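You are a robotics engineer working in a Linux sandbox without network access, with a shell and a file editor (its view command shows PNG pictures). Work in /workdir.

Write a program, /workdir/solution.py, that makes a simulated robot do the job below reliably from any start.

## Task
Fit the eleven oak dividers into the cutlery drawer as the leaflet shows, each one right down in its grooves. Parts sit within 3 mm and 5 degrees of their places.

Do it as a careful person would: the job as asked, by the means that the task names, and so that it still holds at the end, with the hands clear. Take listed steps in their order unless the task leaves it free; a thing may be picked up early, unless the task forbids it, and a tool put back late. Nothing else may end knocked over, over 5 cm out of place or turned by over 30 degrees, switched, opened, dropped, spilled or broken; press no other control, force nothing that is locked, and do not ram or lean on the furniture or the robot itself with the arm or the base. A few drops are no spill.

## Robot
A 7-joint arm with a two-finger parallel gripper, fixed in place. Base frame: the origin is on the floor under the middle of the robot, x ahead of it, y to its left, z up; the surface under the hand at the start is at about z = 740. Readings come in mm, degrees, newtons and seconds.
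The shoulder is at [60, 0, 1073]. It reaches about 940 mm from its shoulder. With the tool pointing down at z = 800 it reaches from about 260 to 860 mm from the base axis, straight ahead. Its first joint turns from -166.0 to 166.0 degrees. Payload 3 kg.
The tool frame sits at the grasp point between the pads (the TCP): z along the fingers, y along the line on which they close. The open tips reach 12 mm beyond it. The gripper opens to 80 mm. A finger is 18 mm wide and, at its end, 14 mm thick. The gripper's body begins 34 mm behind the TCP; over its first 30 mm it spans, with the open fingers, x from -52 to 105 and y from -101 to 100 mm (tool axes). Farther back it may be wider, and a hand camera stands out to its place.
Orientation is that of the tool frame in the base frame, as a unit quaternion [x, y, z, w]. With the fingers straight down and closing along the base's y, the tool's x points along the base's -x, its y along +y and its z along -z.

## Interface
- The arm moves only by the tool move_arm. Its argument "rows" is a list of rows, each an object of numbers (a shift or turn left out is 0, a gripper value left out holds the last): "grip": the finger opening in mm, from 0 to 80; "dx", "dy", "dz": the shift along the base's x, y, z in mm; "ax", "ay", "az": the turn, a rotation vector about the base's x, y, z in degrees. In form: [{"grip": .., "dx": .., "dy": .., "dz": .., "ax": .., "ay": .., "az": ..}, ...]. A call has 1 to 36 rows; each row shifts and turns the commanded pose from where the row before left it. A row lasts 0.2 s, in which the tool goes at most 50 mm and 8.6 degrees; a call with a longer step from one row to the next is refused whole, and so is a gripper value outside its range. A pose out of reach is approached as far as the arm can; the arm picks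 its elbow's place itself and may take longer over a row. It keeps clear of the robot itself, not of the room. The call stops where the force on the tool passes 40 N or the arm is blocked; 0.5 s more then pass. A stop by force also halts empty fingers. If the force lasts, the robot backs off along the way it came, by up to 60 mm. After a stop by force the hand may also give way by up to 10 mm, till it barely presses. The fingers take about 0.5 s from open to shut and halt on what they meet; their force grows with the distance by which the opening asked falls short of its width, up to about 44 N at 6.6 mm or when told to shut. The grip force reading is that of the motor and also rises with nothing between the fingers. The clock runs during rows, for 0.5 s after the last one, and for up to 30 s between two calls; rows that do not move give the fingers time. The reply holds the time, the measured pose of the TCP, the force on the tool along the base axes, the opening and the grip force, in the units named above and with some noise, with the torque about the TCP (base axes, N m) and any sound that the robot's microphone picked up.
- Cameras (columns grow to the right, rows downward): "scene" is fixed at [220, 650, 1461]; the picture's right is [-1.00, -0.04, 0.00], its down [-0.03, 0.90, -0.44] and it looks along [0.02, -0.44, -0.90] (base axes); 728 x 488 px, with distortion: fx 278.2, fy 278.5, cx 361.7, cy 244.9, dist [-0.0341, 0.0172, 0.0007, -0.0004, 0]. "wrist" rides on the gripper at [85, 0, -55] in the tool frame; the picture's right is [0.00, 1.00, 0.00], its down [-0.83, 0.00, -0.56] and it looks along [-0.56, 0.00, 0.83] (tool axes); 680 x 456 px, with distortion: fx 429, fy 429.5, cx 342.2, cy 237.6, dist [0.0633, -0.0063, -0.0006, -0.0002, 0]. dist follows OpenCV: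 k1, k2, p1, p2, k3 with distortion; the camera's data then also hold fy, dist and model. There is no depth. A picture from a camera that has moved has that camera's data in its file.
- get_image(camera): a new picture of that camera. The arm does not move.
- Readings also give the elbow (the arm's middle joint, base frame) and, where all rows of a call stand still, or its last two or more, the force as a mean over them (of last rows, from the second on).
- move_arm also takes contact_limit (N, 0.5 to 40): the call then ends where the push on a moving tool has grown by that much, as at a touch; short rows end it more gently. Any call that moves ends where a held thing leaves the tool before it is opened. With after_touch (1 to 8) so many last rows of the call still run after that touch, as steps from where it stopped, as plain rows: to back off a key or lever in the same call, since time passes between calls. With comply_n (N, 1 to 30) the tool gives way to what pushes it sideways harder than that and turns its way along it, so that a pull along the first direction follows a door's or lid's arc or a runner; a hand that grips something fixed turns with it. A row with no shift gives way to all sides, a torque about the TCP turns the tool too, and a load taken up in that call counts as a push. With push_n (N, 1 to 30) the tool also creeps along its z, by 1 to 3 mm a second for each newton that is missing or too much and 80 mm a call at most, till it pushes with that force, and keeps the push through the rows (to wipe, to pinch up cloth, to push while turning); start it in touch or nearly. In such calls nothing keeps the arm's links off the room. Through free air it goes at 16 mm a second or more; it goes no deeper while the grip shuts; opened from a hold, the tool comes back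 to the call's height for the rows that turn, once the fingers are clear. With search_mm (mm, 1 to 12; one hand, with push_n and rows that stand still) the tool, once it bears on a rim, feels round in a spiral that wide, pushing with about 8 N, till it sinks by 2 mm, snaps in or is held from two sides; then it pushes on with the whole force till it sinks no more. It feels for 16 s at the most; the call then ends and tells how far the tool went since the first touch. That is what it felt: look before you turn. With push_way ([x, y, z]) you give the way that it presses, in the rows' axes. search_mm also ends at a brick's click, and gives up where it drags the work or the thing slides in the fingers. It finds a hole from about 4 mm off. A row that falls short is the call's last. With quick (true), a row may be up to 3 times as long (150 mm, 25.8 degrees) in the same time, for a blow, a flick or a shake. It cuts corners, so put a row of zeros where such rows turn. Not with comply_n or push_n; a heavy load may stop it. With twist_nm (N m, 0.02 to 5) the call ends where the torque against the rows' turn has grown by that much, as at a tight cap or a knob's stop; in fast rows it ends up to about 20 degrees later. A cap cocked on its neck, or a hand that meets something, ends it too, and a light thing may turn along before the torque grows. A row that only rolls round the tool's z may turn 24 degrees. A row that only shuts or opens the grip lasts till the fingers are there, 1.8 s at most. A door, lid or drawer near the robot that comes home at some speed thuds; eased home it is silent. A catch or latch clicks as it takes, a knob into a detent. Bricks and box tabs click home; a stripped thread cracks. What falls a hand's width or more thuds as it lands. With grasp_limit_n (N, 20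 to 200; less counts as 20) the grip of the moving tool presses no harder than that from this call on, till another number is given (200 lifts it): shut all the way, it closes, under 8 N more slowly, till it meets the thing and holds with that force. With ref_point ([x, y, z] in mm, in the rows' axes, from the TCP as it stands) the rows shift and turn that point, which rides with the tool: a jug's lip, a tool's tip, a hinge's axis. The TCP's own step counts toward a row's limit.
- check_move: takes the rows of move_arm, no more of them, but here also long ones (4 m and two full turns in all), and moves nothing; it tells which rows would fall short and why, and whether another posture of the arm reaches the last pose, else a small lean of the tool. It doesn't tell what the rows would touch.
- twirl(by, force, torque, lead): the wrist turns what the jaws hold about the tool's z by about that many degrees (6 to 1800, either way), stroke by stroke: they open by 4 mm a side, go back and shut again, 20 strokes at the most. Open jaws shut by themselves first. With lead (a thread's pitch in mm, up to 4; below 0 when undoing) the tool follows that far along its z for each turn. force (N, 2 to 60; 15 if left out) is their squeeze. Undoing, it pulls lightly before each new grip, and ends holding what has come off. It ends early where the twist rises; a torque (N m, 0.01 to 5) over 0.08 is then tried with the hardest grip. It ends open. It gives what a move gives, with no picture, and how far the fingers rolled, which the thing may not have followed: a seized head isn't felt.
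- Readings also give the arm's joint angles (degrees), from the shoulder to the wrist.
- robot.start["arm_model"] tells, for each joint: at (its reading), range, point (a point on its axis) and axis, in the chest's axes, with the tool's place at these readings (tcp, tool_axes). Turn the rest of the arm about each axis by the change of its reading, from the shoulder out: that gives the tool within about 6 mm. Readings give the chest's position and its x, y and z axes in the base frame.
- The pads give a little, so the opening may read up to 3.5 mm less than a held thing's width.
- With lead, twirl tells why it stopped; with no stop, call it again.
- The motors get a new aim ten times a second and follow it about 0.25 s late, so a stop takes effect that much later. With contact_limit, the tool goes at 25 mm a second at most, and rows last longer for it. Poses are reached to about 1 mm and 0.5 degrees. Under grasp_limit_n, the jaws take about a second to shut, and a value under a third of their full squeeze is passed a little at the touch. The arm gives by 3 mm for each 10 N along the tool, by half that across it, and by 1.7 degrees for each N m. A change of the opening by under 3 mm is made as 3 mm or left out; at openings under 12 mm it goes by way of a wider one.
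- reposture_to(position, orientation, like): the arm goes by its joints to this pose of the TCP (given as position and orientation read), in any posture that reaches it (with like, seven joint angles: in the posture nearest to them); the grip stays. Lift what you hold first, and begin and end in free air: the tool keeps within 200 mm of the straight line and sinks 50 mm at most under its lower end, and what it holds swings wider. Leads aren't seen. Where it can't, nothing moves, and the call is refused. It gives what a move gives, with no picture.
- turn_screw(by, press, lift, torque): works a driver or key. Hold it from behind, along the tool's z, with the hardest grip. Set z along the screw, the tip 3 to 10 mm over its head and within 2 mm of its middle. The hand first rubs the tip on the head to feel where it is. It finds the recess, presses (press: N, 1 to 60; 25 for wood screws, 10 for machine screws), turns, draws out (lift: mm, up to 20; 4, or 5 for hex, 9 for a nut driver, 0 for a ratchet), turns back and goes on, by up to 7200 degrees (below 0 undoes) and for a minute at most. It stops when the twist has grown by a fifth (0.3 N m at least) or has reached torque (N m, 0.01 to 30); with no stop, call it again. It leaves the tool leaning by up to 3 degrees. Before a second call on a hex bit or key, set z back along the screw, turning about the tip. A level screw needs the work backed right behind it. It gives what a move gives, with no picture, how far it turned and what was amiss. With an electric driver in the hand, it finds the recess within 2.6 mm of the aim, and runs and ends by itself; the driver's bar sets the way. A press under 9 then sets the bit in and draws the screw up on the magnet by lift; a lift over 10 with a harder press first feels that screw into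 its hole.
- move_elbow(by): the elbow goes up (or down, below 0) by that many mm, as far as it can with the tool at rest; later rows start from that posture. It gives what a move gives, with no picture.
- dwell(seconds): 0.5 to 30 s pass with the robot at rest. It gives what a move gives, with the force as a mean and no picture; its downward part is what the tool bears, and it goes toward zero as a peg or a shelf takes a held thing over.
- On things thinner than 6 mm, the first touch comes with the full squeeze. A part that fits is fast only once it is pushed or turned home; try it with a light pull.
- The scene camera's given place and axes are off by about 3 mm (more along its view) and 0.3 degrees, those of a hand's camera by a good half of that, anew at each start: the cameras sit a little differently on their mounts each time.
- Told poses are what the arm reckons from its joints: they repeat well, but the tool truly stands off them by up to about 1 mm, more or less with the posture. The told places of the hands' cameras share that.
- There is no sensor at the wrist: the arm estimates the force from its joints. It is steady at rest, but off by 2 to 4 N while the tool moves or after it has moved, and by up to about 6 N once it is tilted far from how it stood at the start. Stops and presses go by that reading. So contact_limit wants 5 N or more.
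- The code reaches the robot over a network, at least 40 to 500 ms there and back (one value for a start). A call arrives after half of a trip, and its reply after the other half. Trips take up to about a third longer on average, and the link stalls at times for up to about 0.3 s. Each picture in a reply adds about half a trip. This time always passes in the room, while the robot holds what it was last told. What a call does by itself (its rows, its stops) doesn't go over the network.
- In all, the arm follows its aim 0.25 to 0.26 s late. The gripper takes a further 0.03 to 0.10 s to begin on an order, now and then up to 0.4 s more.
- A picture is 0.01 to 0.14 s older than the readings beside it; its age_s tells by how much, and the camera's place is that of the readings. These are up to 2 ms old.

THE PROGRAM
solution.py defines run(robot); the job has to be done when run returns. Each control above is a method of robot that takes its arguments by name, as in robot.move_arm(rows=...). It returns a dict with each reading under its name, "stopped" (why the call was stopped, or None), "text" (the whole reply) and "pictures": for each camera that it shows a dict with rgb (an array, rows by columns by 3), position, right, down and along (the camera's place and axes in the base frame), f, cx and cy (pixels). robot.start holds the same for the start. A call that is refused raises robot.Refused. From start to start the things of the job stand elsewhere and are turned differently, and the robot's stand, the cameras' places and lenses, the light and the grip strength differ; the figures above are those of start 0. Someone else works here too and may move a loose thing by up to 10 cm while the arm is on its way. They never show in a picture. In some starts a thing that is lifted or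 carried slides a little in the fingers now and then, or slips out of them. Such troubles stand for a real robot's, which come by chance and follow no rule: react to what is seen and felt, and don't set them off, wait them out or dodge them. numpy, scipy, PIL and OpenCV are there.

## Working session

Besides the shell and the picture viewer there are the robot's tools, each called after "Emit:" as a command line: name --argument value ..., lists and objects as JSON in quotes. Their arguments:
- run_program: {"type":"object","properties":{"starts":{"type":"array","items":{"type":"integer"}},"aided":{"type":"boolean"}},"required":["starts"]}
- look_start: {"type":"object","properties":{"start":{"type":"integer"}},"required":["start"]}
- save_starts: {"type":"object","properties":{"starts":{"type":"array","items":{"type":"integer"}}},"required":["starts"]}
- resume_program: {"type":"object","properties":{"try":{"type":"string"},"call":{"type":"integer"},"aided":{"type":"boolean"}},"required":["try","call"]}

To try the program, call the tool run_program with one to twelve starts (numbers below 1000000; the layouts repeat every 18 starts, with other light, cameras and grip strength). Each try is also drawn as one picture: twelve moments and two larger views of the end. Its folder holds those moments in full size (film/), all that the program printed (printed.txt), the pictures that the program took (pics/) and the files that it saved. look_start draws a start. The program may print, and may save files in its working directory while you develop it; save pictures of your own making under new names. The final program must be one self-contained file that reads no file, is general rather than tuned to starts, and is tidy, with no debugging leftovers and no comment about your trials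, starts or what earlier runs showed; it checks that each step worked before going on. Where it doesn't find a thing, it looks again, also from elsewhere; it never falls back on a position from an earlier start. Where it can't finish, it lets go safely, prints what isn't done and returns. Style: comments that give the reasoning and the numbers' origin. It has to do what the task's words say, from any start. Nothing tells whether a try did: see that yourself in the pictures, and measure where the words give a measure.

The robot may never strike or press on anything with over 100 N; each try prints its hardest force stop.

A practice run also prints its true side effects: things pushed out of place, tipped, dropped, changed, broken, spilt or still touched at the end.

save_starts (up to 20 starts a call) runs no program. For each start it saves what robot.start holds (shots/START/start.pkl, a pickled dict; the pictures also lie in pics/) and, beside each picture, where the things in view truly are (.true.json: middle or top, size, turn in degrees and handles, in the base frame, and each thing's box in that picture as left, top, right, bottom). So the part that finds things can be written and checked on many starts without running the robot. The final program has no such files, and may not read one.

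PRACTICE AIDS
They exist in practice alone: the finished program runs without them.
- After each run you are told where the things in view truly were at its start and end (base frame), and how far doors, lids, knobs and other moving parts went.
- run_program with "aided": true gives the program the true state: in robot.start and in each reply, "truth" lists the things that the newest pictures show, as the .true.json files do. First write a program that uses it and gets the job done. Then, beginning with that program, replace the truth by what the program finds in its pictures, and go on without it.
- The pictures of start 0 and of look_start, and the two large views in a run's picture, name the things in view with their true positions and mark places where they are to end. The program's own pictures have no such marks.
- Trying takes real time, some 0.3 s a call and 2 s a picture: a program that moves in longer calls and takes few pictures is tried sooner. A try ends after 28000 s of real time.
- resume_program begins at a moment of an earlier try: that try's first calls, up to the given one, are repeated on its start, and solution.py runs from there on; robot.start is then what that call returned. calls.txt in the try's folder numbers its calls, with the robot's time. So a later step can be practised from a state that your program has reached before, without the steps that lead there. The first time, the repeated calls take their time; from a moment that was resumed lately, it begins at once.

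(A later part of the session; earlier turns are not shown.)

```bash
cd /workdir; sed -n 1,470p src/c_job.py
```

```text
# ---------------------------------------------------------------- the job

# The places in the drawer's frame, in the leaflet's order. The liners' grooves face inward.
Place = collections.namedtuple('Place', 'kind pose')
FRONT_BAY = (GROOVED_X - LINER_X) / 2
PLACES = [Place('end liner', pose(x, 0, SEATED, yaw=90 * np.sign(x))) for x in (-LINER_X, LINER_X)]
PLACES += [Place('grooved divider', pose(GROOVED_X, 0, SEATED, yaw=90))]
PLACES += [Place('three-slot divider', pose(x, 0, SEATED, yaw=90)) for x in SLOTTED_X]
PLACES += [Place('two-slot divider', pose((GROOVED_X + LINER_X) / 2, y, SEATED)) for y in (0, *LANES[::2])]
PLACES += [Place('plain divider', pose(FRONT_BAY, y, SEATED)) for y in (0, *LANES[::2])]

OPENING = 20.0           # leaves 3 mm to the board and to its neighbours in the stand
LEAN = 19.0              # a board passes its groove's mouth at a lean of up to 20 degrees
PITCHES = (0, 5, 10)     # leant back further, the hand hides the top of the board from the camera
FLUSH = 2.5              # a top may feel this much too high: arm and camera add up to 2 mm of error

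# `tool` and `held` are poses. A grip that is `fit` is one with which the board can be fitted.
Grip = collections.namedtuple('Grip', 'tool held width opening fit')


def working_grip(kind, pitch):
    """The tool's pose in the frame of a board that is to be fitted, leant back by `pitch`.

    That far from the end, the camera looks down on the whole end face. A liner is gripped
    higher, because the fingers cannot follow it down beside the drawer's end.
    """
    from_end, depth = 66 - pitch / 2, 2 if kind == 'end liner' else 4
    return pose(from_end - SIZES[kind][0] / 2, 0, -depth, pitch=-pitch) @ DOWN


def ways_up(kind):
    """A board without slots is the same upside down."""
    return [np.eye(4)] + [pose(z=-HEIGHT, pitch=180)] * (kind not in SLOTTED)


class Thing:
    """The drawer or a stand, with the boards that are in it as a list of places."""

    def __init__(self, name, body, boards, height, level):
        self.name, self.body, self.boards, self.height = name, body, boards, height
        self.top = body.only(body.points[:, 2] > level - 0.1)
        self.pose = None
        self.picture = None      # in which it was last found

    def shape(self):
        """The edges of the top faces, which show in any light."""
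        return Shape.joined([(TOPS[b.kind], b.pose) for b in self.boards] + [(self.top, np.eye(4))])

    def whole(self):
        return Shape.joined([(BOARDS[b.kind], b.pose) for b in self.boards] + [(self.body, np.eye(4))])


def stand_of(name, kinds):
    boards = [Place(kind, pose(y=(i - (len(kinds) - 1) / 2) * STAND_PITCH)) for i, kind in enumerate(kinds)]
    body = stand_shape([(board.pose[1, 3], SIZES[board.kind][1]) for board in boards])
    return Thing(name, body, boards, STAND_TOP, COMB_TOP)


class Grooves:
    """The pair of grooves of one place, and the poses of a board on its way into them."""

    def __init__(self, kind, drawer, seat, held, shoulder):
        # The crosswise boards enter at the rim, the lengthwise ones at the top of the crosswise ones.
        self.mouth = drawer @ seat @ pose(z=-SEATED * (kind in CROSSWISE))
        self.at_front = kind == 'end liner' and seat[0, 3] < 0
        # The end under the camera leads. A liner leans inward, the others toward the robot.
        self.end = np.sign(held[0, 0])
        self.side = 1 if kind == 'end liner' else np.sign((inv(self.mouth) @ pose(*shoulder))[1, 3])
        self.length, thickness = SIZES[kind]
        self.corner = np.array([self.end * self.length / 2, self.side * thickness / 2, 0])

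    def board(self, along, across, depth, lean=0.0, rise=0.0):
        """The board's pose with its leading low corner at a depth and its other end higher by `rise`.

        `along` and `across` are how far it is off the middle of its play at the mouth, toward its
        leading end and toward the side to which it leans.
        """
        shift = self.end * along, self.side * (across - depth * np.tan(np.radians(lean))), -depth
        pitch = self.end * np.degrees(rise / self.length)
        tilt = pose(*self.corner + shift, roll=-self.side * lean, pitch=pitch)
        return self.mouth @ tilt @ pose(*(0, 0, HEIGHT) - self.corner)

    def depths(self, board):
        """How deep the two ends of a board at this pose are in the grooves."""
        ends = [(end * self.length / 2, 0, -HEIGHT) for end in (self.end, -self.end)]
        return -carry(inv(self.mouth) @ board, ends)[:, 2]


class Job:
    def __init__(self, robot):
        self.arm = Arm(robot)
        self.drawer = Thing('drawer', DRAWER, [], RIM, 0)
        self.stands = [stand_of(name, kinds) for name, kinds in STANDS.items()]
        self.table = TABLE_Z
        self.oak = None          # oakness above which a pixel is oak, in this light
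        self.kind = None         # of the board in the fingers
        self.held = None         # its pose in the tool's frame
        self.crease = None       # the row in which the camera sees its crease at that pose
        self.loose = None        # where a board was last that is neither held nor in a stand or place
        self.scene = []          # the drawer and the stands as they were seen along with it
        self.missed = []         # tool poses at which the loose board could not be gripped
        self.overview = []

    # ------------------------------------------------------------ finding things

    def look(self):
        """A picture from which the hand and the held board are left out."""
        picture = self.arm.look()
        if self.kind:
            picture.cover(carry(picture.tool @ self.held, BOARDS[self.kind].points), 12)
        return picture

    def survey(self):
        """Three pictures from high up, which together cover the table within the arm's reach."""
        self.overview = []
        azimuths = sorted((5, 42, 80), reverse=self.arm.azimuth(self.arm.aim) > 42)
        for azimuth in azimuths:
            self.travel(self.arm.perch(azimuth))
            self.overview.append(self.look())

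    def outward(self, T, axis):
        """The heading along one of a pose's axes that leads away from the robot."""
        heading = yaw_of(T) + 90 * axis
        return heading + 180 * (abs(wrap(heading - self.arm.azimuth(T))) > 90)

    def viewpoint(self, thing, T):
        if thing is self.drawer:
            return self.arm.viewpoint(T[:3, 3], self.outward(T, 1), 380)
        return self.arm.viewpoint(T[:3, 3], self.outward(T, 0), 290)

    def candidates(self, thing, picture, centre, half, count):
        """Fits of a thing at the likeliest places in a picture, either way round."""
        shape, is_drawer = thing.shape(), thing is self.drawer
        yaws, oak = (np.arange(0, 180, 1.5), None) if is_drawer else (np.arange(0, 180, 2.5), self.oak)
        # Until the camera is calibrated, its error along its view makes things seem higher or lower.
        heights = self.table + thing.height + span(0 if self.arm.errors.any() else 10, 5)
        found = max((scan(picture, shape, np.r_[centre[:2], z], half, yaws, oak, count) for z in heights),
                    key=lambda found: found[0][0])
        fits = [max((fit_flat(picture, shape, T @ pose(yaw=turn)) for turn in (0, 180)),
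                    key=lambda fit: fit.hits.sum()) for _, T in found]
        return sorted(fits, key=lambda fit: -fit.hits.sum())

    @staticmethod
    def sound(fit):
        """Whether a fit rests on edges that run both ways, so that it cannot have slid along some."""
        (along, many), (across, some) = fit.support_along(0), fit.support_along(1)
        return min(many, some) >= 6 and min(along, across) > 0.4 and fit.support > 0.5

    def confirm(self, thing, guess):
        """Looks at a place from above and takes the thing's pose from there, if it is there."""
        for _ in range(3):
            self.travel(self.viewpoint(thing, guess))
            picture = self.look()
            fit = self.candidates(thing, picture, guess[:3, 3], 130, 3)[0]
            LOG(' confirm', thing.name, parts_of(fit.pose), fit.support, fit.support_along(0), fit.support_along(1), fit.count / len(thing.shape().points))  # DBG
            if not self.sound(fit):
                return False
            # Seen askew or off centre, some of it may be out of the picture: look once more.
            shift, turn = gap(self.viewpoint(thing, fit.pose), self.viewpoint(thing, guess))
            if shift < 70 and turn < 20:
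                thing.pose, thing.picture = fit.pose, picture
                return True
            guess = fit.pose
        return False

    def find(self, thing):
        """Looks for a thing where it last was, then over the whole table."""
        if thing.pose is not None:
            self.overview = []
            if self.confirm(thing, thing.pose):
                return
        for _ in range(2):
            if not self.overview:
                self.survey()
            fits = []
            for picture in self.overview:
                _, picture.camera = self.arm.true_poses(picture, self.arm.errors)
                eye, along = picture.camera[:3, 3], picture.camera[:3, 2]
                fits += self.candidates(thing, picture, eye + along * (self.table - eye[2]) / along[2], 400, 2)
            fits.sort(key=lambda fit: -fit.hits.sum())
            LOG(' find', thing.name, [(parts_of(f.pose)[[0, 1, 5]], f.hits.sum(), round(f.support, 2)) for f in fits])  # DBG
            for fit in fits[:4]:
                if self.arm.reaches(self.viewpoint(thing, fit.pose)) and self.confirm(thing, fit.pose):
                    return
            self.overview = []
        raise Trouble(f'the {thing.name} was not found')

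    def follow(self, thing, picture):
        """Refines a thing's pose in a picture. False if it is no longer where it was."""
        shape, guess = thing.shape(), raised(thing.pose, self.table + thing.height)
        # From 3 mm off, a fit can settle on neighbouring edges, so it is begun from all round.
        fit = max((fit_flat(picture, shape, guess @ pose(x, y)) for x in (0, -3, 3) for y in (0, -3, 3)),
                  key=lambda fit: fit.hits.sum())
        LOG(' follow', thing.name, parts_of(inv(guess) @ fit.pose)[[0, 1, 2, 5]], 'err', fit.error, 'sup', fit.support, fit.support_along(0), fit.support_along(1))  # DBG
        if self.sound(fit):
            thing.pose = fit.pose
        return self.sound(fit)

    def look_round(self, point, heading):
        """Pictures of a point from the right, from steeply above, from the left and from in front."""
        pictures = []
        for turn, distance, pitch in ((55, 335, 0), (0, 360, -22), (-55, 335, 0), (0, 320, 11)):
            tools = [self.arm.viewpoint(point, heading + share * turn, distance + back, p)
                     for back in (0, 60, 120) for share in (1, 0.6) for p in range(pitch, 23, 11)]
            tools = [tool for tool in tools if self.arm.reaches(tool)
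                     and self.off_leaflet(carry(tool, hand_points(self.arm.width)))]
            if tools:
                # A picture from where the arm has got to does nearly as well.
                with contextlib.suppress(Trouble):
                    self.travel(tools[0])
                pictures.append(self.look())
        return pictures

    def fit_errors(self, pictures, guess):
        """Fits the camera's and the arm's `errors` along with the drawer's `pose` to its pictures."""
        def place(x):
            return guess @ pose(*x[8:11], yaw=x[11])

        def poses(x):
            return [inv(self.arm.true_poses(picture, x[:8])[1]) @ place(x) for picture in pictures]

        # The camera is said to be off by about 1.5 mm, more along its view, and by 0.15 degrees. Its
        # turns are held tighter than that, as they would else soak up the arm's errors from view to view.
        fit = Fit([(picture, DRAWER) for picture in pictures], poses,
                  (1, 1, 3, 0.05, 0.05, 0.05, 0.1, 0.1, 10, 10, 3, 2), (9, 7, 5, 4, 3, 2, 2))
        fit.errors, fit.pose = fit.x[:8], place(fit.x)
        return fit

    def calibrate(self):
        """Finds the errors of the camera and the arm, from pictures of the drawer from four sides."""
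        arm, drawer = self.arm, self.drawer
        for _ in range(3):
            self.find(drawer)
            pictures = [drawer.picture] + self.look_round(drawer.pose[:3, 3], self.outward(drawer.pose, 1))
            # Only the grooves and the front panel tell the drawer's ends apart, so all pictures are asked.
            fit = max((self.fit_errors(pictures, drawer.pose @ pose(yaw=turn)) for turn in (0, 180)),
                      key=lambda fit: fit.hits.sum())
            for picture in pictures:
                _, picture.camera = arm.true_poses(picture, fit.errors)
            singles = [fit_flat(picture, DRAWER, fit.pose) for picture in pictures]
            LOG('calib', fit.x, fit.error, fit.support, [(s.x, round(s.support, 2)) for s in singles])  # DBG
            # The pictures only agree, to the arm's millimetre or so, if nobody has moved the drawer.
            if all(self.sound(single) and (np.abs(single.x) < (2, 2, 2, 1)).all() for single in singles):
                arm.errors, drawer.pose = fit.errors, fit.pose
                self.table = drawer.pose[2, 3] - RIM
                rim = [(x, y, 0) for x in range(-200, 200, 10) for y in (-116, 116)]
                uv = pictures[0].project(carry(drawer.pose, rim))
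                self.oak = np.median(oakness(sample(pictures[0].rgb, uv[pictures[0].sees(uv)]))) + 0.2
                return
        raise Trouble('the pictures of the drawer do not agree')

    # ------------------------------------------------------------ keeping clear

    def robot_side(self):
        """On which side of the drawer the robot stands, as the sign of the drawer's y."""
        return np.sign(carry(inv(self.drawer.pose), self.arm.shoulder)[1])

    def gauge(self, things):
        """A function that tells the least distance of points from these things and from the table."""
        solids = [(inv(thing.pose), thing.shape().boxes) for thing in things]

        def clearance(points):
            least = points[:, 2].min() - self.table
            for into, boxes in solids:
                inner = carry(into, points)
                near = distances(inner, np.array([(boxes[:, 0].min(0), boxes[:, 1].max(0))])) < 30
                least = min(least, distances(inner[near], boxes).min(initial=30))
            return least

        return clearance

    def off_leaflet(self, points):
        """Whether points keep out of the space behind the drawer in which the leaflet stands.

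        Its foot is 2 cm or more behind the drawer. It is 265 mm high and leans back by 1 in 2.
        """
        x, y, z = carry(inv(self.drawer.pose), points).T
        return not ((np.abs(x) < 270) & (z + RIM < 275) & (-self.robot_side() * y > 141 + (z + RIM) / 2)).any()

    def height_for(self, target):
        """At which hand and board pass 3 cm above the front panel and what may be on it."""
        points = hand_points(self.arm.width)
        if self.kind:
            points = np.concatenate([points, carry(self.held, BOARDS[self.kind].points[::5])])
        highest = self.table + RIM + FRONT[1][2] + HEIGHT * (self.loose is not None and not self.kind)
        for height in np.arange(CRUISE, CRUISE + 200, 10):
            swept = np.concatenate([carry(T, points) for T in self.arm.route(target, height)])
            if swept[:, 2].min() > highest + 30 and (self.loose is None or self.off_leaflet(swept)):
                break
        return height

    def travel(self, target):
        """Swings over to a pose. If the arm falls short, it tries again from its plainest posture."""
        # The elbow wanders sideways while the hand is tilted, and the third joint tells how far.
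        wound = abs(self.arm.joints[2]) > 60 and tilt_of(target) < 25 and not self.kind
        # So a hand that is to lie on its side goes most of the way upright.
        sideways = tilt_of(target) > 70
        if sideways:
            self.travel(self.arm.perch(self.arm.azimuth(target)))
        if wound or sideways or not self.arm.swing(target, self.height_for(target)):
            self.arm.unwind()
            if not self.arm.swing(target, self.height_for(target)):
                raise Trouble('the arm was stopped on its way')

    # ------------------------------------------------------------ using the fingertips

    def touch(self, tool, beyond=7):
        """Comes down with shut fingers, at most that far below a pose. True if they press on something."""
        arm, above = self.arm, pose(z=62) @ tool
        shift, turn = gap(arm.aim, above)
        if shift > 120 or turn > 45 or not arm.reaches(tool):
            self.travel(above)
        arm.move(raised(arm.aim, above[2, 3]), step=10)
        if arm.width > 1:
            arm.grip(0)
        arm.move(above, step=15)
        free = (arm.move(pose(z=5) @ tool, step=5, contact_limit=12)
                and arm.move(pose(z=-beyond) @ tool, step=1, contact_limit=10))
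        # The force reading may be off by 4 N, but 10 N also show in the arm's giving way by 3 mm.
        return not free or arm.tool[2, 3] - arm.aim[2, 3] > 3

    def drag(self, tool, shift):
        """Draws a board along under the fingertips, which grip it better than the table does."""
        arm = self.arm
        # A board that lies aslant may sink away under the fingers before it bears them.
        if self.touch(tool, 25):
            arm.move(pose(*shift) @ arm.aim, step=8, push_n=8)
            arm.aim = arm.tool
        arm.move(pose(z=30) @ arm.aim, step=10)

    # ------------------------------------------------------------ taking a board from its stand

    def grasp(self, kind, board):
        """The tool's pose for a board in a stand, leant back only as far as the reach demands."""
        board = pose(*board[:3, 3], yaw=self.outward(board, 0))
        tools = [board @ working_grip(kind, pitch) for pitch in range(0, 21, 5)]
        return next((tool for tool in tools if self.arm.reaches(tool)), tools[-1])

    def seize(self, tool, width):
        """Goes the last 4 cm along the fingers and shuts them. True if they hold that width."""
        arm, opening = self.arm, self.arm.width
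        if arm.move(tool @ pose(z=-40), tool @ pose(z=-24), step=25):
            if not arm.move(tool, step=4, contact_limit=10):
                arm.move(arm.tool @ pose(z=-1))
            if gap(arm.tool, tool)[0] < 4:
                arm.grip(0)
                # The pads give, so the opening reads about 0.5 mm under the width.
                if abs(arm.width + 0.5 - width) < 0.9 + 0.03 * width:
                    return True
                arm.grip(opening)
        arm.move(arm.aim @ pose(z=-30), step=8)
        return False

    def in_slot(self, picture, stand, place):
        """The fit of a board in its stand, and by how much its top leans over to the stand's +y."""
        # The slots are so wide that a board can tip over by 12 degrees and stay like that.
        leans = [place.pose @ pose(0, 9.4 * side, 0, roll=-12 * side) for side in (0, 1, -1)]
        fits = [fit_flat(picture, TOPS[place.kind], stand.pose @ T) for T in leans]
        fit = fits[0] if fits[0].support > 0.8 else max(fits, key=lambda fit: fit.support)
        return fit, (inv(stand.pose @ place.pose) @ fit.pose)[1, 3]

    def take_hold(self, stand, place):
        """Looks at a board in its stand and grips it. False if that did not work out."""
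        arm, kind = self.arm, place.kind
        board = stand.pose @ place.pose
        # Aimed 30 mm short of the middle, the picture takes in both ends.
        self.travel(arm.aimed(raised(self.grasp(kind, board), CRUISE),
                              carry(pose(*board[:3, 3], yaw=self.outward(board, 0)), (-30, 0, 0))))
        if abs(arm.width - OPENING) > 1:
            arm.grip(OPENING)
        picture = self.look()
        if not self.follow(stand, picture):
            self.find(stand)
            return False
        # A board that leans, or a neighbour that leans toward it, leaves no room for a finger.
        for other in stand.boards:
            apart = other.pose[1, 3] - place.pose[1, 3]
            if abs(apart) < 1.5 * STAND_PITCH:
                fit, lean = self.in_slot(picture, stand, other)
                if fit.support > 0.5 and abs(lean) > 5 and lean * apart <= 0:
                    LOG(' LEANS', other.kind, lean)  # DBG
                    self.drag(pose(z=TIP + 4) @ self.grasp(other.kind, fit.pose), -lean * stand.pose[:3, 1])
                    return False
        fit, _ = self.in_slot(picture, stand, place)
        LOG(' board', place.kind, fit.x, fit.support)  # DBG
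        if fit.support < 0.6 or not self.seize(self.grasp(kind, fit.pose), SIZES[kind][1]):
            return False
        # The pads bring the board into their middle plane.
        x, _, z, _, pitch, _ = parts_of(inv(fit.pose) @ arm.tool @ DOWN)
        turned = 180 * (abs(yaw_of(inv(fit.pose) @ arm.tool @ DOWN)) > 90)
        self.held = inv(pose(x, 0, z, pitch=pitch, yaw=turned) @ DOWN)
        LOG(' prior', parts_of(inv(fit.pose) @ arm.tool @ DOWN))  # DBG
        return True

    def make_room(self, stand, place):
        """Slides a stand away from the drawer where the hand would meet the drawer's front."""
        away = stand.pose[:3, 1] * -np.sign((inv(stand.pose) @ self.drawer.pose)[1, 3])
        clearance = self.gauge([self.drawer])

        def shortfall(board):
            hand = carry(self.grasp(board.kind, stand.pose @ board.pose), hand_points(OPENING))
            return next(s for s in range(200) if clearance(hand + away * s) > 4)

        needed = shortfall(place)
        if not needed:
            return True
        LOG(' room', needed)  # DBG
        handles = [board for board in stand.boards if not shortfall(board)]
        if not handles:
            raise Trouble(f'the {stand.name} is too close to the drawer')
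        if self.take_hold(stand, min(handles, key=lambda board: abs(board.pose[1, 3]))):
            shift = pose(*away * (needed + 3))
            self.arm.load = 0.0
            self.arm.move(shift @ self.arm.aim, step=4, contact_limit=15)
            self.arm.grip(OPENING)
            stand.pose = shift @ stand.pose
        return False

    def pick(self, kind):
        """Lifts a board of this kind from its stand; one that is not found there counts as loose.

        One that could only be reached with the hand leant far back is set aside to be gripped anew.
        """
        stand = next(stand for stand in self.stands if any(b.kind == kind for b in stand.boards))
        for _ in range(8):
            # The nearest to the drawer first, while others are left by which to slide the stand.
            place = min((board for board in stand.boards if board.kind == kind),
                        key=lambda board: gap(stand.pose @ board.pose, self.drawer.pose)[0])
            if self.make_room(stand, place) and self.take_hold(stand, place):
                self.kind = kind
                break
        else:
            self.loose = stand.pose @ place.pose
        stand.boards = [board for board in stand.boards if board is not place]
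        if self.kind:
            self.lift()
            if tilt_of(inv(self.held)) > PITCHES[-1] + 2:
                self.set_aside()

    # ------------------------------------------------------------ taking a loose board

    def as_seen(self, stand, pictures):
        """A copy of a stand with its boards where their tops show: a falling board pushes them."""
        any(self.follow(stand, picture) for picture in pictures[1::2])
        seen = copy.copy(stand)
        seen.boards = []
        for place in stand.boards:
            fit, lean = max((self.in_slot(picture, stand, place) for picture in pictures),
                            key=lambda found: found[0].hits.sum())
            seen.boards.append(Place(place.kind, place.pose @ pose(y=lean * (fit.support > 0.7))))
        return seen

    def seek(self, kind):
        """The pose of the loose board: it is sought where it last was, then all along the table."""
        self.find(self.drawer)
        for stand in self.stands:
            if stand.boards and gap(stand.pose, self.loose)[0] < 250:
                # With the board lying across it, a stand may be past recognising.
                with contextlib.suppress(Trouble):
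                    self.find(stand)
        spots = [self.loose @ pose(z=-HEIGHT / 2)] * 2 + [self.drawer.pose @ pose(x) for x in (-300, 0, 300)]
        found = []
        for spot, turn in zip(spots, (0, 25, 0, -20, 0)):
            spot = raised(spot, min(spot[2, 3], self.table + 50))
            pictures = self.look_round(spot[:3, 3], self.arm.azimuth(spot) + turn)
            if len(pictures) < 2:
                continue
            self.scene = [self.drawer] + [self.as_seen(stand, pictures) for stand in self.stands]
            fits = locate(pictures, kind, [(thing.whole(), thing.pose) for thing in self.scene],
```

```bash
cd /workdir; sed -n '471,$p' src/c_job.py; cat src/z_dev.py
```

```text
                          self.oak - 0.05, [self.loose])
            LOG(' seek', len(pictures), [(parts_of(inv(self.drawer.pose) @ f.pose), f.hits.sum(), f.support, f.depth) for f in fits[:3]])  # DBG
            # A board in plain view shows some 70 % of its edges; chance fits get up to 50 %.
            found += [fit for fit in fits[:1] if fit.support > 0.45 and fit.hits.sum() > 2 * SIZES[kind][0]]
            if found and found[-1].support > 0.6:
                break
        if not found:
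            raise Trouble(f'the {kind} that was lost could not be found')
        return max(found, key=lambda fit: fit.support).pose

    def grips(self, kind, board):
        """Grips from above on a board at this pose, the handiest first."""
        length, thickness = SIZES[kind]
        box = corners((-length / 2, -thickness / 2, -HEIGHT), (length / 2, thickness / 2, 0))
        options = []

        def add(cost, board, on_board, width, fit):
            # The pads turn the board into their middle plane, so the hand may come askew.
            for roll in (0, -6, 6) if width == HEIGHT else (0, -14, 14) + (-30, 30, -45, 45) * (not fit):
                tool, wider = board @ on_board @ pose(roll=roll), max(abs(roll) - 16, 0)
                if tilt_of(tool) < (25 if wider else 42):
                    # Stood up on its lower edge, the board rides up between the pads.
                    rise = carry(board, box)[:, 2].min() - carry(tool @ inv(on_board), box)[:, 2].min()
                    held = pose(z=max(rise, 0) / tool[2, 2] * (wider > 0)) @ inv(on_board)
                    grip = Grip(tool, held, width, width + 9 + wider, fit)
                    options.append((cost + abs(roll) + 4 * wider + tilt_of(tool) / 4, grip))

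        for flip, turn, pitch in itertools.product(ways_up(kind), (0, 180), PITCHES):
            add(pitch / 2 - 100, board @ flip, pose(yaw=turn) @ working_grip(kind, pitch), thickness, True)
        # The opening, and the heights of the TCP over the board's middle. By its width, the tips
        # pass the board's far face or, where it lies flat, stop short of it.
        by_faces, by_width = (thickness, (21, 26)), (HEIGHT, (0, 13 - thickness / 2, 16 - thickness / 2))
        pitches, spots = (0, -12, 12, -25, 25, -40, 40, -55, 55), span(length / 2 - 20, (length - 40) / 12)
        for quarter, (width, heights) in enumerate((by_faces, by_width) * 2):
            side = pose(z=-HEIGHT / 2, roll=90 * quarter)
            for height, turn, pitch, x in itertools.product(heights, (0, 180), pitches, spots):
                cost = 2 * (height - heights[0]) + abs(pitch) / 4 + abs(abs(x) - 60) / 10
                add(cost, board, side @ pose(x, 0, height, pitch=pitch, yaw=turn) @ DOWN, width, False)
        return [grip for _, grip in sorted(options, key=lambda option: option[0])]

    def rests(self, kind, standing):
        """Poses on the front panel's top, on which a board can be put down to be gripped anew.

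        The hand that stands a board up lies on its side with one finger under it, so that end
        of the board juts out beyond the panel, toward the robot.
        """
        (back, _, _), (face, end, top) = FRONT
        turns = ways_up(kind) if standing else [pose(roll=roll) @ pose(z=HEIGHT / 2) for roll in (90, -90)]
        height = HEIGHT if standing else SIZES[kind][1] / 2
        middle = self.drawer.pose @ pose((back + face) / 2, 0, top + height)
        return [middle @ pose(y=self.robot_side() * (end - inset), yaw=yaw) @ turn
                for inset in (100, 45, 30, 18) for yaw in (90, -90) for turn in turns]

    def plan(self, kind, board):
        """A grip on the loose board, and where to put it down unless that grip will do for fitting."""
        arm, clearance = self.arm, self.gauge(self.scene)
        toward_robot = self.drawer.pose[:3, 1] * self.robot_side()
        grips = [grip for grip in self.grips(kind, board) if arm.reaches(grip.tool)
                 and all(gap(grip.tool @ MOUNT, tool @ MOUNT)[0] > 20 for tool in self.missed)]
        # The fingers have to be free all the way from open to shut.
        hands = {opening: np.concatenate([hand_points(w) for w in np.arange(opening, width + 4, -14)])
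                 for opening, width in {(grip.opening, grip.width) for grip in grips}}

        @functools.cache
        def room(i):
            """How far a grip keeps off other things, and its palm and camera off the board."""
            grip = grips[i]
            hand = carry(grip.tool, hands[grip.opening])
            behind = hand[hands[grip.opening][:, 2] < -30]
            own = distances(carry(inv(board), behind), BOARDS[kind].boxes).min() - 2
            return min(clearance(hand), own) if self.off_leaflet(hand) else -1

        def handy(tool, opening):
            upright = tilt_of(tool) < 58 and abs(tool[2, 1]) < 0.1 and arm.reaches(tool)
            sideways = abs(tool[2, 1]) > 0.99 and tool[:3, 0] @ toward_robot > 0.88
            hand = carry(tool, hands[opening])
            return (upright or sideways) and clearance(hand) > 4 and self.off_leaflet(hand)

        # What cannot be stood up at once is first laid flat where the hand is free to choose.
        for standing, margin in ((True, 2.5), (True, 0.6), (False, 2.5), (False, 0.6)):
            rests = self.rests(kind, standing)
            for i, grip in enumerate(grips):
                if room(i) > margin:
                    if grip.fit:
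                        return grip, None
                    for rest in rests:
                        if handy(rest @ inv(grip.held), grip.opening):
                            return grip, rest
        return None, None

    def draw_out(self, kind, board):
        """Drags a board at which the hand cannot get to the nearest place where it can."""
        clearance = self.gauge(self.scene)
        length, thickness = SIZES[kind]
        points, middle = carry(board, BOARDS[kind].points[::3]), carry(board, (0, 0, -HEIGHT / 2))
        grid = itertools.product(span(length / 2, 5), span(thickness / 2, 5), np.linspace(-HEIGHT, 0, 11))
        faces = carry(board, list(grid))
        resting = min(clearance(points + (0, 0, 2)), 0) - 1
        # Drawn off whatever it leans on, it will lie flat at the height of its lowest point.
        flat = pose(*middle[:2], points[:, 2].min() + thickness / 2 + 1, yaw=yaw_of(board))
        lying = flat @ pose(roll=90) @ pose(z=HEIGHT / 2)
        lying_points = carry(lying, BOARDS[kind].points[::3])
        grips = [flat @ pose(end * (length / 2 - 32), 0, 15 - thickness / 2, pitch=pitch, yaw=turn) @ DOWN
                 for end in (1, -1, 0) for pitch in (0, -25, 25) for turn in (0, 180)]
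        tools = []
        for along, across in itertools.product((0, 35, -35, 70, -70), (0, 0.25, -0.25, 0.5, -0.5)):
            spot = carry(flat, (along, across * np.ptp(carry(inv(flat), points)[:, 1]), 0))
            near = faces[np.linalg.norm((faces - spot)[:, :2], axis=1) < 14, 2]
            if len(near):
                # Beside the drawer, the hand only fits if it is about square to it.
                tip = pose(*spot[:2], near.max() - 2, yaw=yaw_of(self.drawer.pose))
                leans = poses_from([0], [0], [0], [0], (0, -10, 10, -22, 22, -35, 35),
                                   np.add.outer((0, 6, -6, 15, -15), (0, 90, 180, 270)).ravel())[0]
                tools += list(tip @ leans @ pose(z=TIP + 3) @ DOWN)

        def free(tool, hand):
            placed = carry(tool, hand)
            return self.arm.reaches(tool, 4) and clearance(placed) > 1.5 and self.off_leaflet(placed)

        def on_table(point):
            """The table's edge is not known, but the table is as deep as the front panel is wide."""
            x, y, _ = carry(inv(self.drawer.pose), point)
            return y * self.robot_side() < 130 and abs(x) < 500

        def promising(shift):
            return (on_table(middle + shift) and self.off_leaflet(lying_points + shift)
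                    and any(free(pose(*shift) @ grip, opened) for grip in grips))

        shut, opened = hand_points(0), hand_points(HEIGHT + 9)
        tools = [tool for tool in tools if free(tool, shut)]
        steps = sorted(itertools.product(span(195, 15), span(195, 15), [0]), key=np.linalg.norm)[5:]
        # Where there is no straight way out, it is drawn by the part that is 5 cm or more ahead of
        # its middle, and the rest swings after. Places where it cannot lie quite flat come last.
        options = itertools.product((-np.inf, 50), filter(promising, steps @ flat[:3, :3].T))
        for lead, shift in sorted(options, key=lambda option: clearance(lying_points + option[1]) < -0.5):
            way = [pose(*shift * share) for share in np.linspace(1, 0, 16)]
            front = points[(points - middle) @ unit(shift) > lead]
            if len(front) and all(clearance(carry(T, front) + (0, 0, 2)) > resting for T in way):
                for tool in tools:
                    tip = carry(tool, (0, 0, TIP))
                    if ((tip - middle) @ unit(shift) > lead and on_table(tip + shift)
                            and all(free(T @ tool, shut) for T in way)):
                        LOG(' DRAW', shift, lead)  # DBG
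                        self.travel(pose(z=62) @ tool)
                        self.drag(tool, shift)
                        self.loose = way[0] @ lying
                        return
        raise Trouble(f'the {kind} lies where the hand cannot get at it')

    def push_out(self, kind, board, stand):
        """Pushes a board that lies between others along its length until one end juts out.

        Dragged under the fingertips, it would take the stand along.
        """
        arm, clearance, shut = self.arm, self.gauge(self.scene), hand_points(0)
        half, middle = SIZES[kind][0] / 2, carry(board, (0, 0, -HEIGHT / 2))

        def free(tool):
            hand = carry(tool, shut)
            return arm.reaches(tool, 4) and clearance(hand) > 2 and self.off_leaflet(hand)

        def ways(ahead, shift):
            """The fingertips start 6 mm behind the board and have to cover some of its end face."""
            face = carry(inv(ahead) @ board, [(0, 0, -z) for z in range(5, 50, 5)])
            for pitch, yaw in itertools.product((0, -12, 12, -24, 24, -33, -42), (0, 180, 90, 270)):
                lean = pose(pitch=-pitch) @ pose(yaw=yaw) @ DOWN
                tips = carry(lean, shut[shut[:, 2] == TIP])
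                x, _, z = tips[tips[:, 0].argmax()]
                for across, height in itertools.product((0, 5, -5, 10, -10), (-6, -2, 4, 9)):
                    if ((face[:, 2] > height + 1) & (np.abs(face[:, 1] - across) < tips[:, 1].max())).any():
                        yield [ahead @ pose(gone - half - x, across, height - z) @ lean
                               for gone in np.linspace(-6, shift, 8)]

        # The stand's boards end 115 mm from its middle. Beside them, the palm needs 7 cm beyond
        # that; where it can pass over them, the fingers need only 3 cm.
        pushes, comb = [], STAND_TOP + COMB_TOP
        for jut, turn in itertools.product((70, 50, 30), (180, 0)):
            ahead = pose(*middle, yaw=self.outward(board, 0) + turn)
            centre = carry(inv(ahead), stand.pose[:3, 3])[0]
            shift, beyond = centre + 115 + jut - half, 115 + jut - half - COMB_X[1]
            way = next((way for way in ways(ahead, shift) if all(map(free, way))), None)
            if way and shift > 10:
                # Once its middle is beyond the comb, it tips over that until its end is on the table.
                edge = raised(ahead @ pose(centre + COMB_X[1]), self.table + comb)
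                tipped = pose(pitch=np.degrees(comb / (half + beyond)) * (beyond > 0))
                pushes.append((way, edge @ tipped @ inv(edge) @ pose(*shift * ahead[:3, 0]) @ board))
        if not pushes:
            raise Trouble(f'the {kind} lies in its stand where the hand cannot get at it')
        way, self.loose = next((push for push in pushes if self.plan(kind, push[1])[0]), pushes[0])
        LOG(' PUSH', len(pushes), parts_of(inv(stand.pose) @ self.loose))  # DBG
        self.travel(pose(z=62) @ way[0])
        arm.grip(0)
        if arm.move(way[0], step=5, contact_limit=10):
            arm.move(way[-1], step=4, contact_limit=10)
        back = 6 * unit((way[0] - way[-1])[:3, 3])
        arm.move(pose(*back) @ arm.aim, pose(z=62) @ arm.aim, step=8)

    def put_down(self, rest, opening):
        """Lowers the held board to a pose until it is borne, lets go and draws the fingers back."""
        arm, tool = self.arm, rest @ inv(self.held)
        self.travel(pose(z=60) @ tool)
        arm.move(pose(z=8) @ tool, step=10)
        arm.move(pose(z=-1.5) @ tool, step=1.5, contact_limit=8)
        arm.grip(opening)
        self.loose, self.kind = arm.tool @ self.held, None
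        arm.move(arm.aim @ pose(z=-45), step=6)

    def set_aside(self):
        """Stands the held board on the front panel."""
        rests = self.rests(self.kind, True)[:2 * len(ways_up(self.kind))]
        self.put_down(min(rests, key=lambda rest: gap(rest @ inv(self.held), self.arm.aim)[1]), OPENING)

    def retrieve(self, place):
        """One step toward having the loose board in a working grip. True if it is in its place."""
        arm, kind = self.arm, place.kind
        self.loose = board = self.seek(kind)
        off = carry(inv(self.drawer.pose @ place.pose) @ board, corners((-100, 0, -HEIGHT), (100, 0, 0)))
        if np.abs(off[:, 1]).max() < 2.5 and off[:, 2].max() < 12 and self.press_home(place):
            return True
        grip, rest = self.plan(kind, board)
        if grip is None:
            # With its middle between the combs of a stand, it rests on the stand alone.
            middle = board @ pose(z=-HEIGHT / 2)
            stand = min(self.stands, key=lambda stand: gap(stand.pose, middle)[0])
            if (np.abs(inv(stand.pose) @ middle)[:2, 3] < (55, 95)).all():
                self.push_out(kind, board, stand)
            else:
                self.draw_out(kind, board)
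            return False
        LOG(' plan', grip.width, grip.fit, parts_of(inv(grip.held) @ DOWN), 'tilt', tilt_of(grip.tool), 'rest', rest is not None and (parts_of(inv(self.drawer.pose) @ rest), tilt_of(rest @ inv(grip.held))))  # DBG
        self.travel(grip.tool @ pose(z=-70))
        arm.grip(grip.opening)
        if not self.seize(grip.tool, grip.width):
            self.missed.append(grip.tool)
            return False
        self.kind, self.held, self.missed = kind, grip.held, []
        self.lift()
        if rest is None:
            self.loose = None
        else:
            self.put_down(rest, grip.opening)
        return False

    # ------------------------------------------------------------ fitting a board

    def lift(self):
        """Draws the board up slowly, as it may still stick between things."""
        self.arm.move(pose(z=25) @ self.arm.aim, step=5)

    def way_round(self, place):
        """The place's pose in the drawer, turned end for end where that suits the hand better."""
        clearance = self.gauge([self.drawer])

        def cost(T):
            tool = self.drawer.pose @ T @ inv(self.held)
            cramped = clearance(carry(pose(z=20) @ tool, hand_points(OPENING))) < 1
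            return not self.arm.reaches(tool), cramped, abs(self.arm.wrist_for(tool) + 45)

        turns = (0,) if place.kind == 'end liner' else (0, 180)
        return min((place.pose @ pose(yaw=turn) for turn in turns), key=cost)

    def hover(self, place):
        """Measures the drawer and the held board anew. Gives the grooves, or None if that fails."""
        arm, kind = self.arm, place.kind
        for aside in (0, 18, -18, 0):
            seat = self.way_round(place)
            x = seat[0, 3]

            def over(x):
                """The tool's pose with the board over that x of the drawer, and the way it looks."""
                board = self.drawer.pose @ pose(x - seat[0, 3]) @ seat @ pose(y=aside)
                tool = raised(board @ inv(self.held), CRUISE)
                return tool, pose(*board[:3, 3], yaw=heading_of(tool))

            tool, middle = over(np.clip(x, -140, 140))
            self.travel(arm.aimed(tool, carry(middle, (-30, 0, 0))))
            if not self.follow(self.drawer, self.look()):
                self.find(self.drawer)
                continue
            # Then with the pale floor behind all of the board's end, from 30 mm inside the nearer wall.
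            tool, middle = over(np.clip(x, -140, 140) if kind in CROSSWISE else FRONT_BAY)
            lower_edge = carry(tool @ self.held, (np.sign(self.held[0, 0]) * SIZES[kind][0] / 2, 0, -HEIGHT))
            self.travel(arm.aimed(tool, carry(middle, (-77, 0, -HEIGHT)), lower_edge))
            fit = fit_held(arm.look(), kind, self.held)
            g = grip_on(self.held)  # DBG
            LOG('  held', parts_of(inv(self.held @ g) @ fit.pose @ g), 'sup', fit.support_along(0), fit.support_along(1), fit.support_along(2))  # DBG
            if fit.support_along(0)[0] > 0.7 and fit.support > 0.75:
                self.held, self.crease = fit.pose, fit.crease
                return Grooves(kind, self.drawer.pose, seat, self.held, arm.shoulder)
        return None

    def where(self, grooves, label):  # DBG
        g, arm = grooves, self.arm  # DBG
        length, thickness = SIZES[self.kind]  # DBG
        B = inv(g.mouth) @ arm.tool @ self.held  # DBG
        p = carry(B, [(e * length / 2, g.side * thickness / 2, -HEIGHT) for e in (g.end, -g.end)])  # DBG
        LOG('   at', label, 'along', g.end * p[0, 0] - length / 2, 'across', g.side * p[:, 1] - thickness / 2 + p[:, 2] * np.tan(np.radians(g.side * parts_of(B)[3])), 'depth', -p[:, 2], 'F', arm.force @ g.mouth[:3, :3] * [g.end, g.side, 1], 'M', np.array(arm.reply['moment']) @ g.mouth[:3, :3])  # DBG

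    def steer(self, grooves, *stages, **options):
        return self.arm.move(*(grooves.board(*stage) @ inv(self.held) for stage in stages), **options)

    def depths(self, grooves):
        """How deep the two ends are in the grooves. An end that is caught pivots the board."""
        picture = self.arm.look()
        crease = crease_row(picture, self.kind, self.held)
        LOG('   crease', crease - self.crease)  # DBG
        # The light moves the crease by up to 4 rows, which is one degree. No end can be held up
        # by as much as 100 rows, so that would be another edge.
        if 4 < abs(crease - self.crease) < 100:
            self.held, self.crease = pivoted(picture, self.kind, self.held, crease - self.crease), crease
        LOG('   depths', grooves.depths(self.arm.tool @ self.held))  # DBG
        return grooves.depths(self.arm.tool @ self.held)

    def enter(self, grooves):
        """Feels the board 14 mm into its grooves. True if both ends have gone in.

        Leant over, the board shows the grooves only a corner, which finds them from 2 mm off.
        Each stage starts to one side of the aim and goes past it, so that a wall stops the board
        whatever the arm's error; the arm and the pads give way by the rest.
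        """
        # At this depth the leant board takes up all but 2.4 mm of the groove's width.
        dip = (SIZES[self.kind][1] - 1.6) * np.tan(np.radians(LEAN)) + 0.5
        self.travel(raised(grooves.board(-1.3, -1.3, -25, 6, 5.5) @ inv(self.held), self.arm.aim[2, 3]))
        if not self.steer(grooves, (-1.3, -1.3, -25, 6, 5.5), (-1.3, -1.3, -4, LEAN, 5.5), step=20, turn=4):
            return False
        self.where(grooves, 'above')  # DBG
        stages = [(-1.3, -1.3, dip, LEAN, 5.5),      # the leading corner dips into its groove
                  (1.6, -1.3, dip, LEAN, 5.5),       # and goes along to the groove's bottom,
                  (1.6, -1.3, dip, LEAN, -3),        # which lets the other end down into its own
                  (1.0, 2.2, dip, LEAN, -3),         # both ends go across to the grooves' sides
                  (0.6, 2.0, 5.5, 0, -2),            # and about those the board is stood up
                  (0.3, 0.5, 14, 0)]
        for stage in stages:
            if not self.steer(grooves, stage, step=1.5, turn=2.5, contact_limit=20):
                self.where(grooves, stages.index(stage))  # DBG
                return False
            self.where(grooves, stages.index(stage))  # DBG
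        return self.depths(grooves).min() > 4

    def lower(self, grooves):
        """Takes the board down until the fingertips are at the grooves' mouth. True if it followed."""
        # At the front, the finger widens 16 mm above its tip and only so far fits beside the panel.
        stop = self.drawer.pose[2, 3] + FRONT[1][2] - 16 if grooves.at_front else grooves.mouth[2, 3] + 2
        tips = carry(grooves.board(0, 0, 0) @ inv(self.held), corners((-9, 0, TIP), (9, 0, TIP)))
        deepest = tips[:, 2].min() - stop
        if grooves.at_front:
            self.steer(grooves, (0.3, 0.5, deepest, 2), step=3, contact_limit=12)
            self.where(grooves, 'down')  # DBG
            return True
        # Halfway down, a two-slot divider's slots have to pass the bottoms of the three-slot ones.
        for depth, step in ((HEIGHT / 2 - 4, 3), (deepest, 1.5)):
            for _ in range(3):
                went = self.steer(grooves, (0.3, 0.5, depth), step=step, contact_limit=9)
                self.where(grooves, 'down')  # DBG
                if went:
                    break
                reached = grooves.depths(self.arm.tool @ self.held).mean() + 1.2
                ring = [(0.3 + 1.8 * np.cos(a), 0.3 + 1.8 * np.sin(a), reached)
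                        for a in np.radians(np.arange(45, 406, 90))]
                self.steer(grooves, *ring, (0.5, 0.4, reached), step=1.2, contact_limit=20)
                self.where(grooves, 'wiggled')  # DBG
        return self.depths(grooves).min() > 18

    def press(self, place, along):
        """Presses on a board with the shut fingers. Gives how far its top stands proud there."""
        arm = self.arm
        spot = self.drawer.pose @ place.pose @ pose(along)
        turn = min((0, 180), key=lambda turn: abs(wrap(yaw_of(spot) + turn - heading_of(arm.aim))))
        if place.kind == 'end liner':
            # Leant inward, the fingers miss the drawer's end, which is 6 mm higher.
            spot = spot @ pose(y=8, roll=-10)
        elif place.kind in CROSSWISE:
            # Leant a little, the tips come down on one edge, more softly than flat on flat.
            spot = spot @ pose(roll=-7)
        tool = spot @ pose(z=TIP, yaw=turn) @ DOWN
        touched = self.touch(tool)
        proud = arm.tool[2, 3] - tool[2, 3]
        LOG(' press', along, proud, touched, arm.force)  # DBG
        arm.move(raised(arm.aim, max(tool[2, 3] + 62, arm.aim[2, 3] + 20)), step=12)
        return proud if touched else np.inf

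    def press_home(self, place):
        """Presses a board right down. True if the fingers then feel its top at the height due."""
        middle = 28 * (place.kind in CROSSWISE)      # beside the middle slot and what goes into it
        proud = self.press(place, middle)
        if FLUSH < proud < 24:
            # A board that is cocked in its grooves comes free when its higher end is pressed.
            for end in (1, -1):
                self.press(place, end * (SIZES[place.kind][0] / 2 - 32))
            proud = self.press(place, middle)
        return -4 < proud <= FLUSH

    def insert(self, place):
        """One try at fitting the held board. True if it is right down; else it is held or loose."""
        arm = self.arm
        grooves = self.hover(place)
        if grooves is None:
            # It has shifted too far in the fingers to be measured: it is gripped anew.
            self.set_aside()
            return False
        if not (self.enter(grooves) and self.lower(grooves)):
            LOG(' RETRY')  # DBG
            arm.move(raised(arm.aim, self.drawer.pose[2, 3] + 75), step=6)
            return False
        arm.grip(15 if grooves.at_front else OPENING)
        self.loose, self.kind = self.drawer.pose @ place.pose, None
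        arm.move(pose(z=25) @ arm.aim, step=8)
        return self.press_home(place)

    def fit(self, place):
        """Brings one board from its stand into its place, whatever happens to it on the way."""
        for step in range(18):
            try:
                if step == 0:
                    self.pick(place.kind)
                elif self.insert(place) if self.kind else self.retrieve(place):
                    self.loose = None
                    self.drawer.boards.append(place)
                    return
            except Slipped:
                LOG(' SLIPPED', parts_of(inv(self.drawer.pose) @ self.arm.tool @ self.held))  # DBG
                self.loose, self.kind = self.arm.tool @ self.held, None
                self.arm.grip(OPENING)
        raise Trouble(f'the {place.kind} would not go into its grooves')

    def doubtful(self):
        """The places whose boards do not look right down in them, seen from four sides."""
        drawer = self.drawer
        self.find(drawer)
        pictures = self.look_round(drawer.pose[:3, 3], self.outward(drawer.pose, 1))
        places = []
        for place in drawer.boards:
            top = TOPS[place.kind]
            top = Shape(top.points, top.along, np.sort(carry(inv(place.pose), drawer.shape().boxes), 1))
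            fit = Fit([(picture, top) for picture in pictures],
                      lambda x: [inv(picture.camera) @ drawer.pose @ place.pose @ pose(0, *x[:2], pitch=x[2])
                                 for picture in pictures], (0.5, 3, 1), (5, 4, 3, 2, 2))
            proud = fit.x[1] + abs(np.radians(fit.x[2])) * SIZES[place.kind][0] / 2
            LOG(' final', place.kind, fit.x, proud, fit.support)  # DBG
            if fit.support < 0.5 or proud > 2:
                places.append(place)
        return places

    def run(self):
        self.calibrate()
        for stand in self.stands:
            self.find(stand)
        for place in PLACES:
            LOG('==', place.kind)  # DBG
            self.fit(place)
        for place in self.doubtful():
            if not self.press_home(place):
                raise Trouble(f'one {place.kind} is not right down in its grooves')

    def withdraw(self):
        """Lets go of a board that is still held, and raises the hand clear of everything."""
        arm = self.arm
        with contextlib.suppress(Trouble, Slipped, arm.robot.Refused):
            if self.kind:
                self.set_aside()
        with contextlib.suppress(Slipped, arm.robot.Refused):
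            arm.move(raised(arm.aim, max(arm.aim[2, 3], CRUISE + 40)), step=20)


def run(robot):
    job = Job(robot)
    try:
        job.run()
    except Exception as trouble:     # whatever it was, the hand still has to let go and come clear
        missing = [place.kind for place in PLACES[len(job.drawer.boards):]]
        print(f'Not done: {trouble}. Still to be fitted: {", ".join(missing) or "none"}.')
    job.withdraw()


import pickle as _pk
np.set_printoptions(precision=2, suppress=True, linewidth=250)
_N = [0]
def _f(a):
    if isinstance(a, (float, np.floating)): return f'{a:.2f}'
    if isinstance(a, (tuple, list)): return '(' + ' '.join(_f(b) for b in a) + ')'
    if isinstance(a, np.ndarray): return '[' + ' '.join(f'{b:.2f}' for b in a.ravel()) + ']'
    return str(a)
def LOG(*a):
    with open('log.txt', 'a') as f: f.write(' '.join(_f(b) for b in a) + '\n')
def KEEP(picture, arm):
    _N[0] += 1
    job = _JOB[0]
    LOG('  PIC', _N[0], 'dtool', difference(arm.tool, picture.tool))
    state = dict(data={k: v for k, v in picture.data.items() if k != 'rgb'}, tool=picture.tool, camera=picture.camera, width=arm.width, kind=job.kind, held=job.held,
                 things=[(t.pose, [(b.kind, b.pose) for b in t.boards]) for t in [job.drawer] + job.stands], loose=job.loose, errors=arm.errors, oak=job.oak, table=job.table, aim=arm.aim)
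    _pk.dump(state, open(f'p{_N[0]:03d}.pkl', 'wb'))
_JOB = [None]
_init = Job.__init__
def _new(self, robot):
    _JOB[0] = self; _init(self, robot)
Job.__init__ = _new
```

```bash
cd /workdir; cp -r runs/052_* data/ 2>/dev/null; cat > t15.py <<'E'
import cv2,glob,numpy as np,sys
F=sorted(glob.glob(sys.argv[1]+'/pics/*_wrist.png'))
F=[f for f in F if int(sys.argv[2])<=int(f.split('/')[-1][:3])<=int(sys.argv[3])]
ims=[]
for f in F:
    im=cv2.resize(cv2.imread(f),(453,304)); cv2.putText(im,f.split('/')[-1][:3],(5,20),0,.7,(0,255,255),2); ims.append(im)
while len(ims)%4: ims.append(ims[0]*0)
cv2.imwrite('pics/sheet.png',np.vstack([np.hstack(ims[i:i+4]) for i in range(0,len(ims),4)]))
E
python t15.py runs/052_start182 205 250
```

```text
(no output)
```

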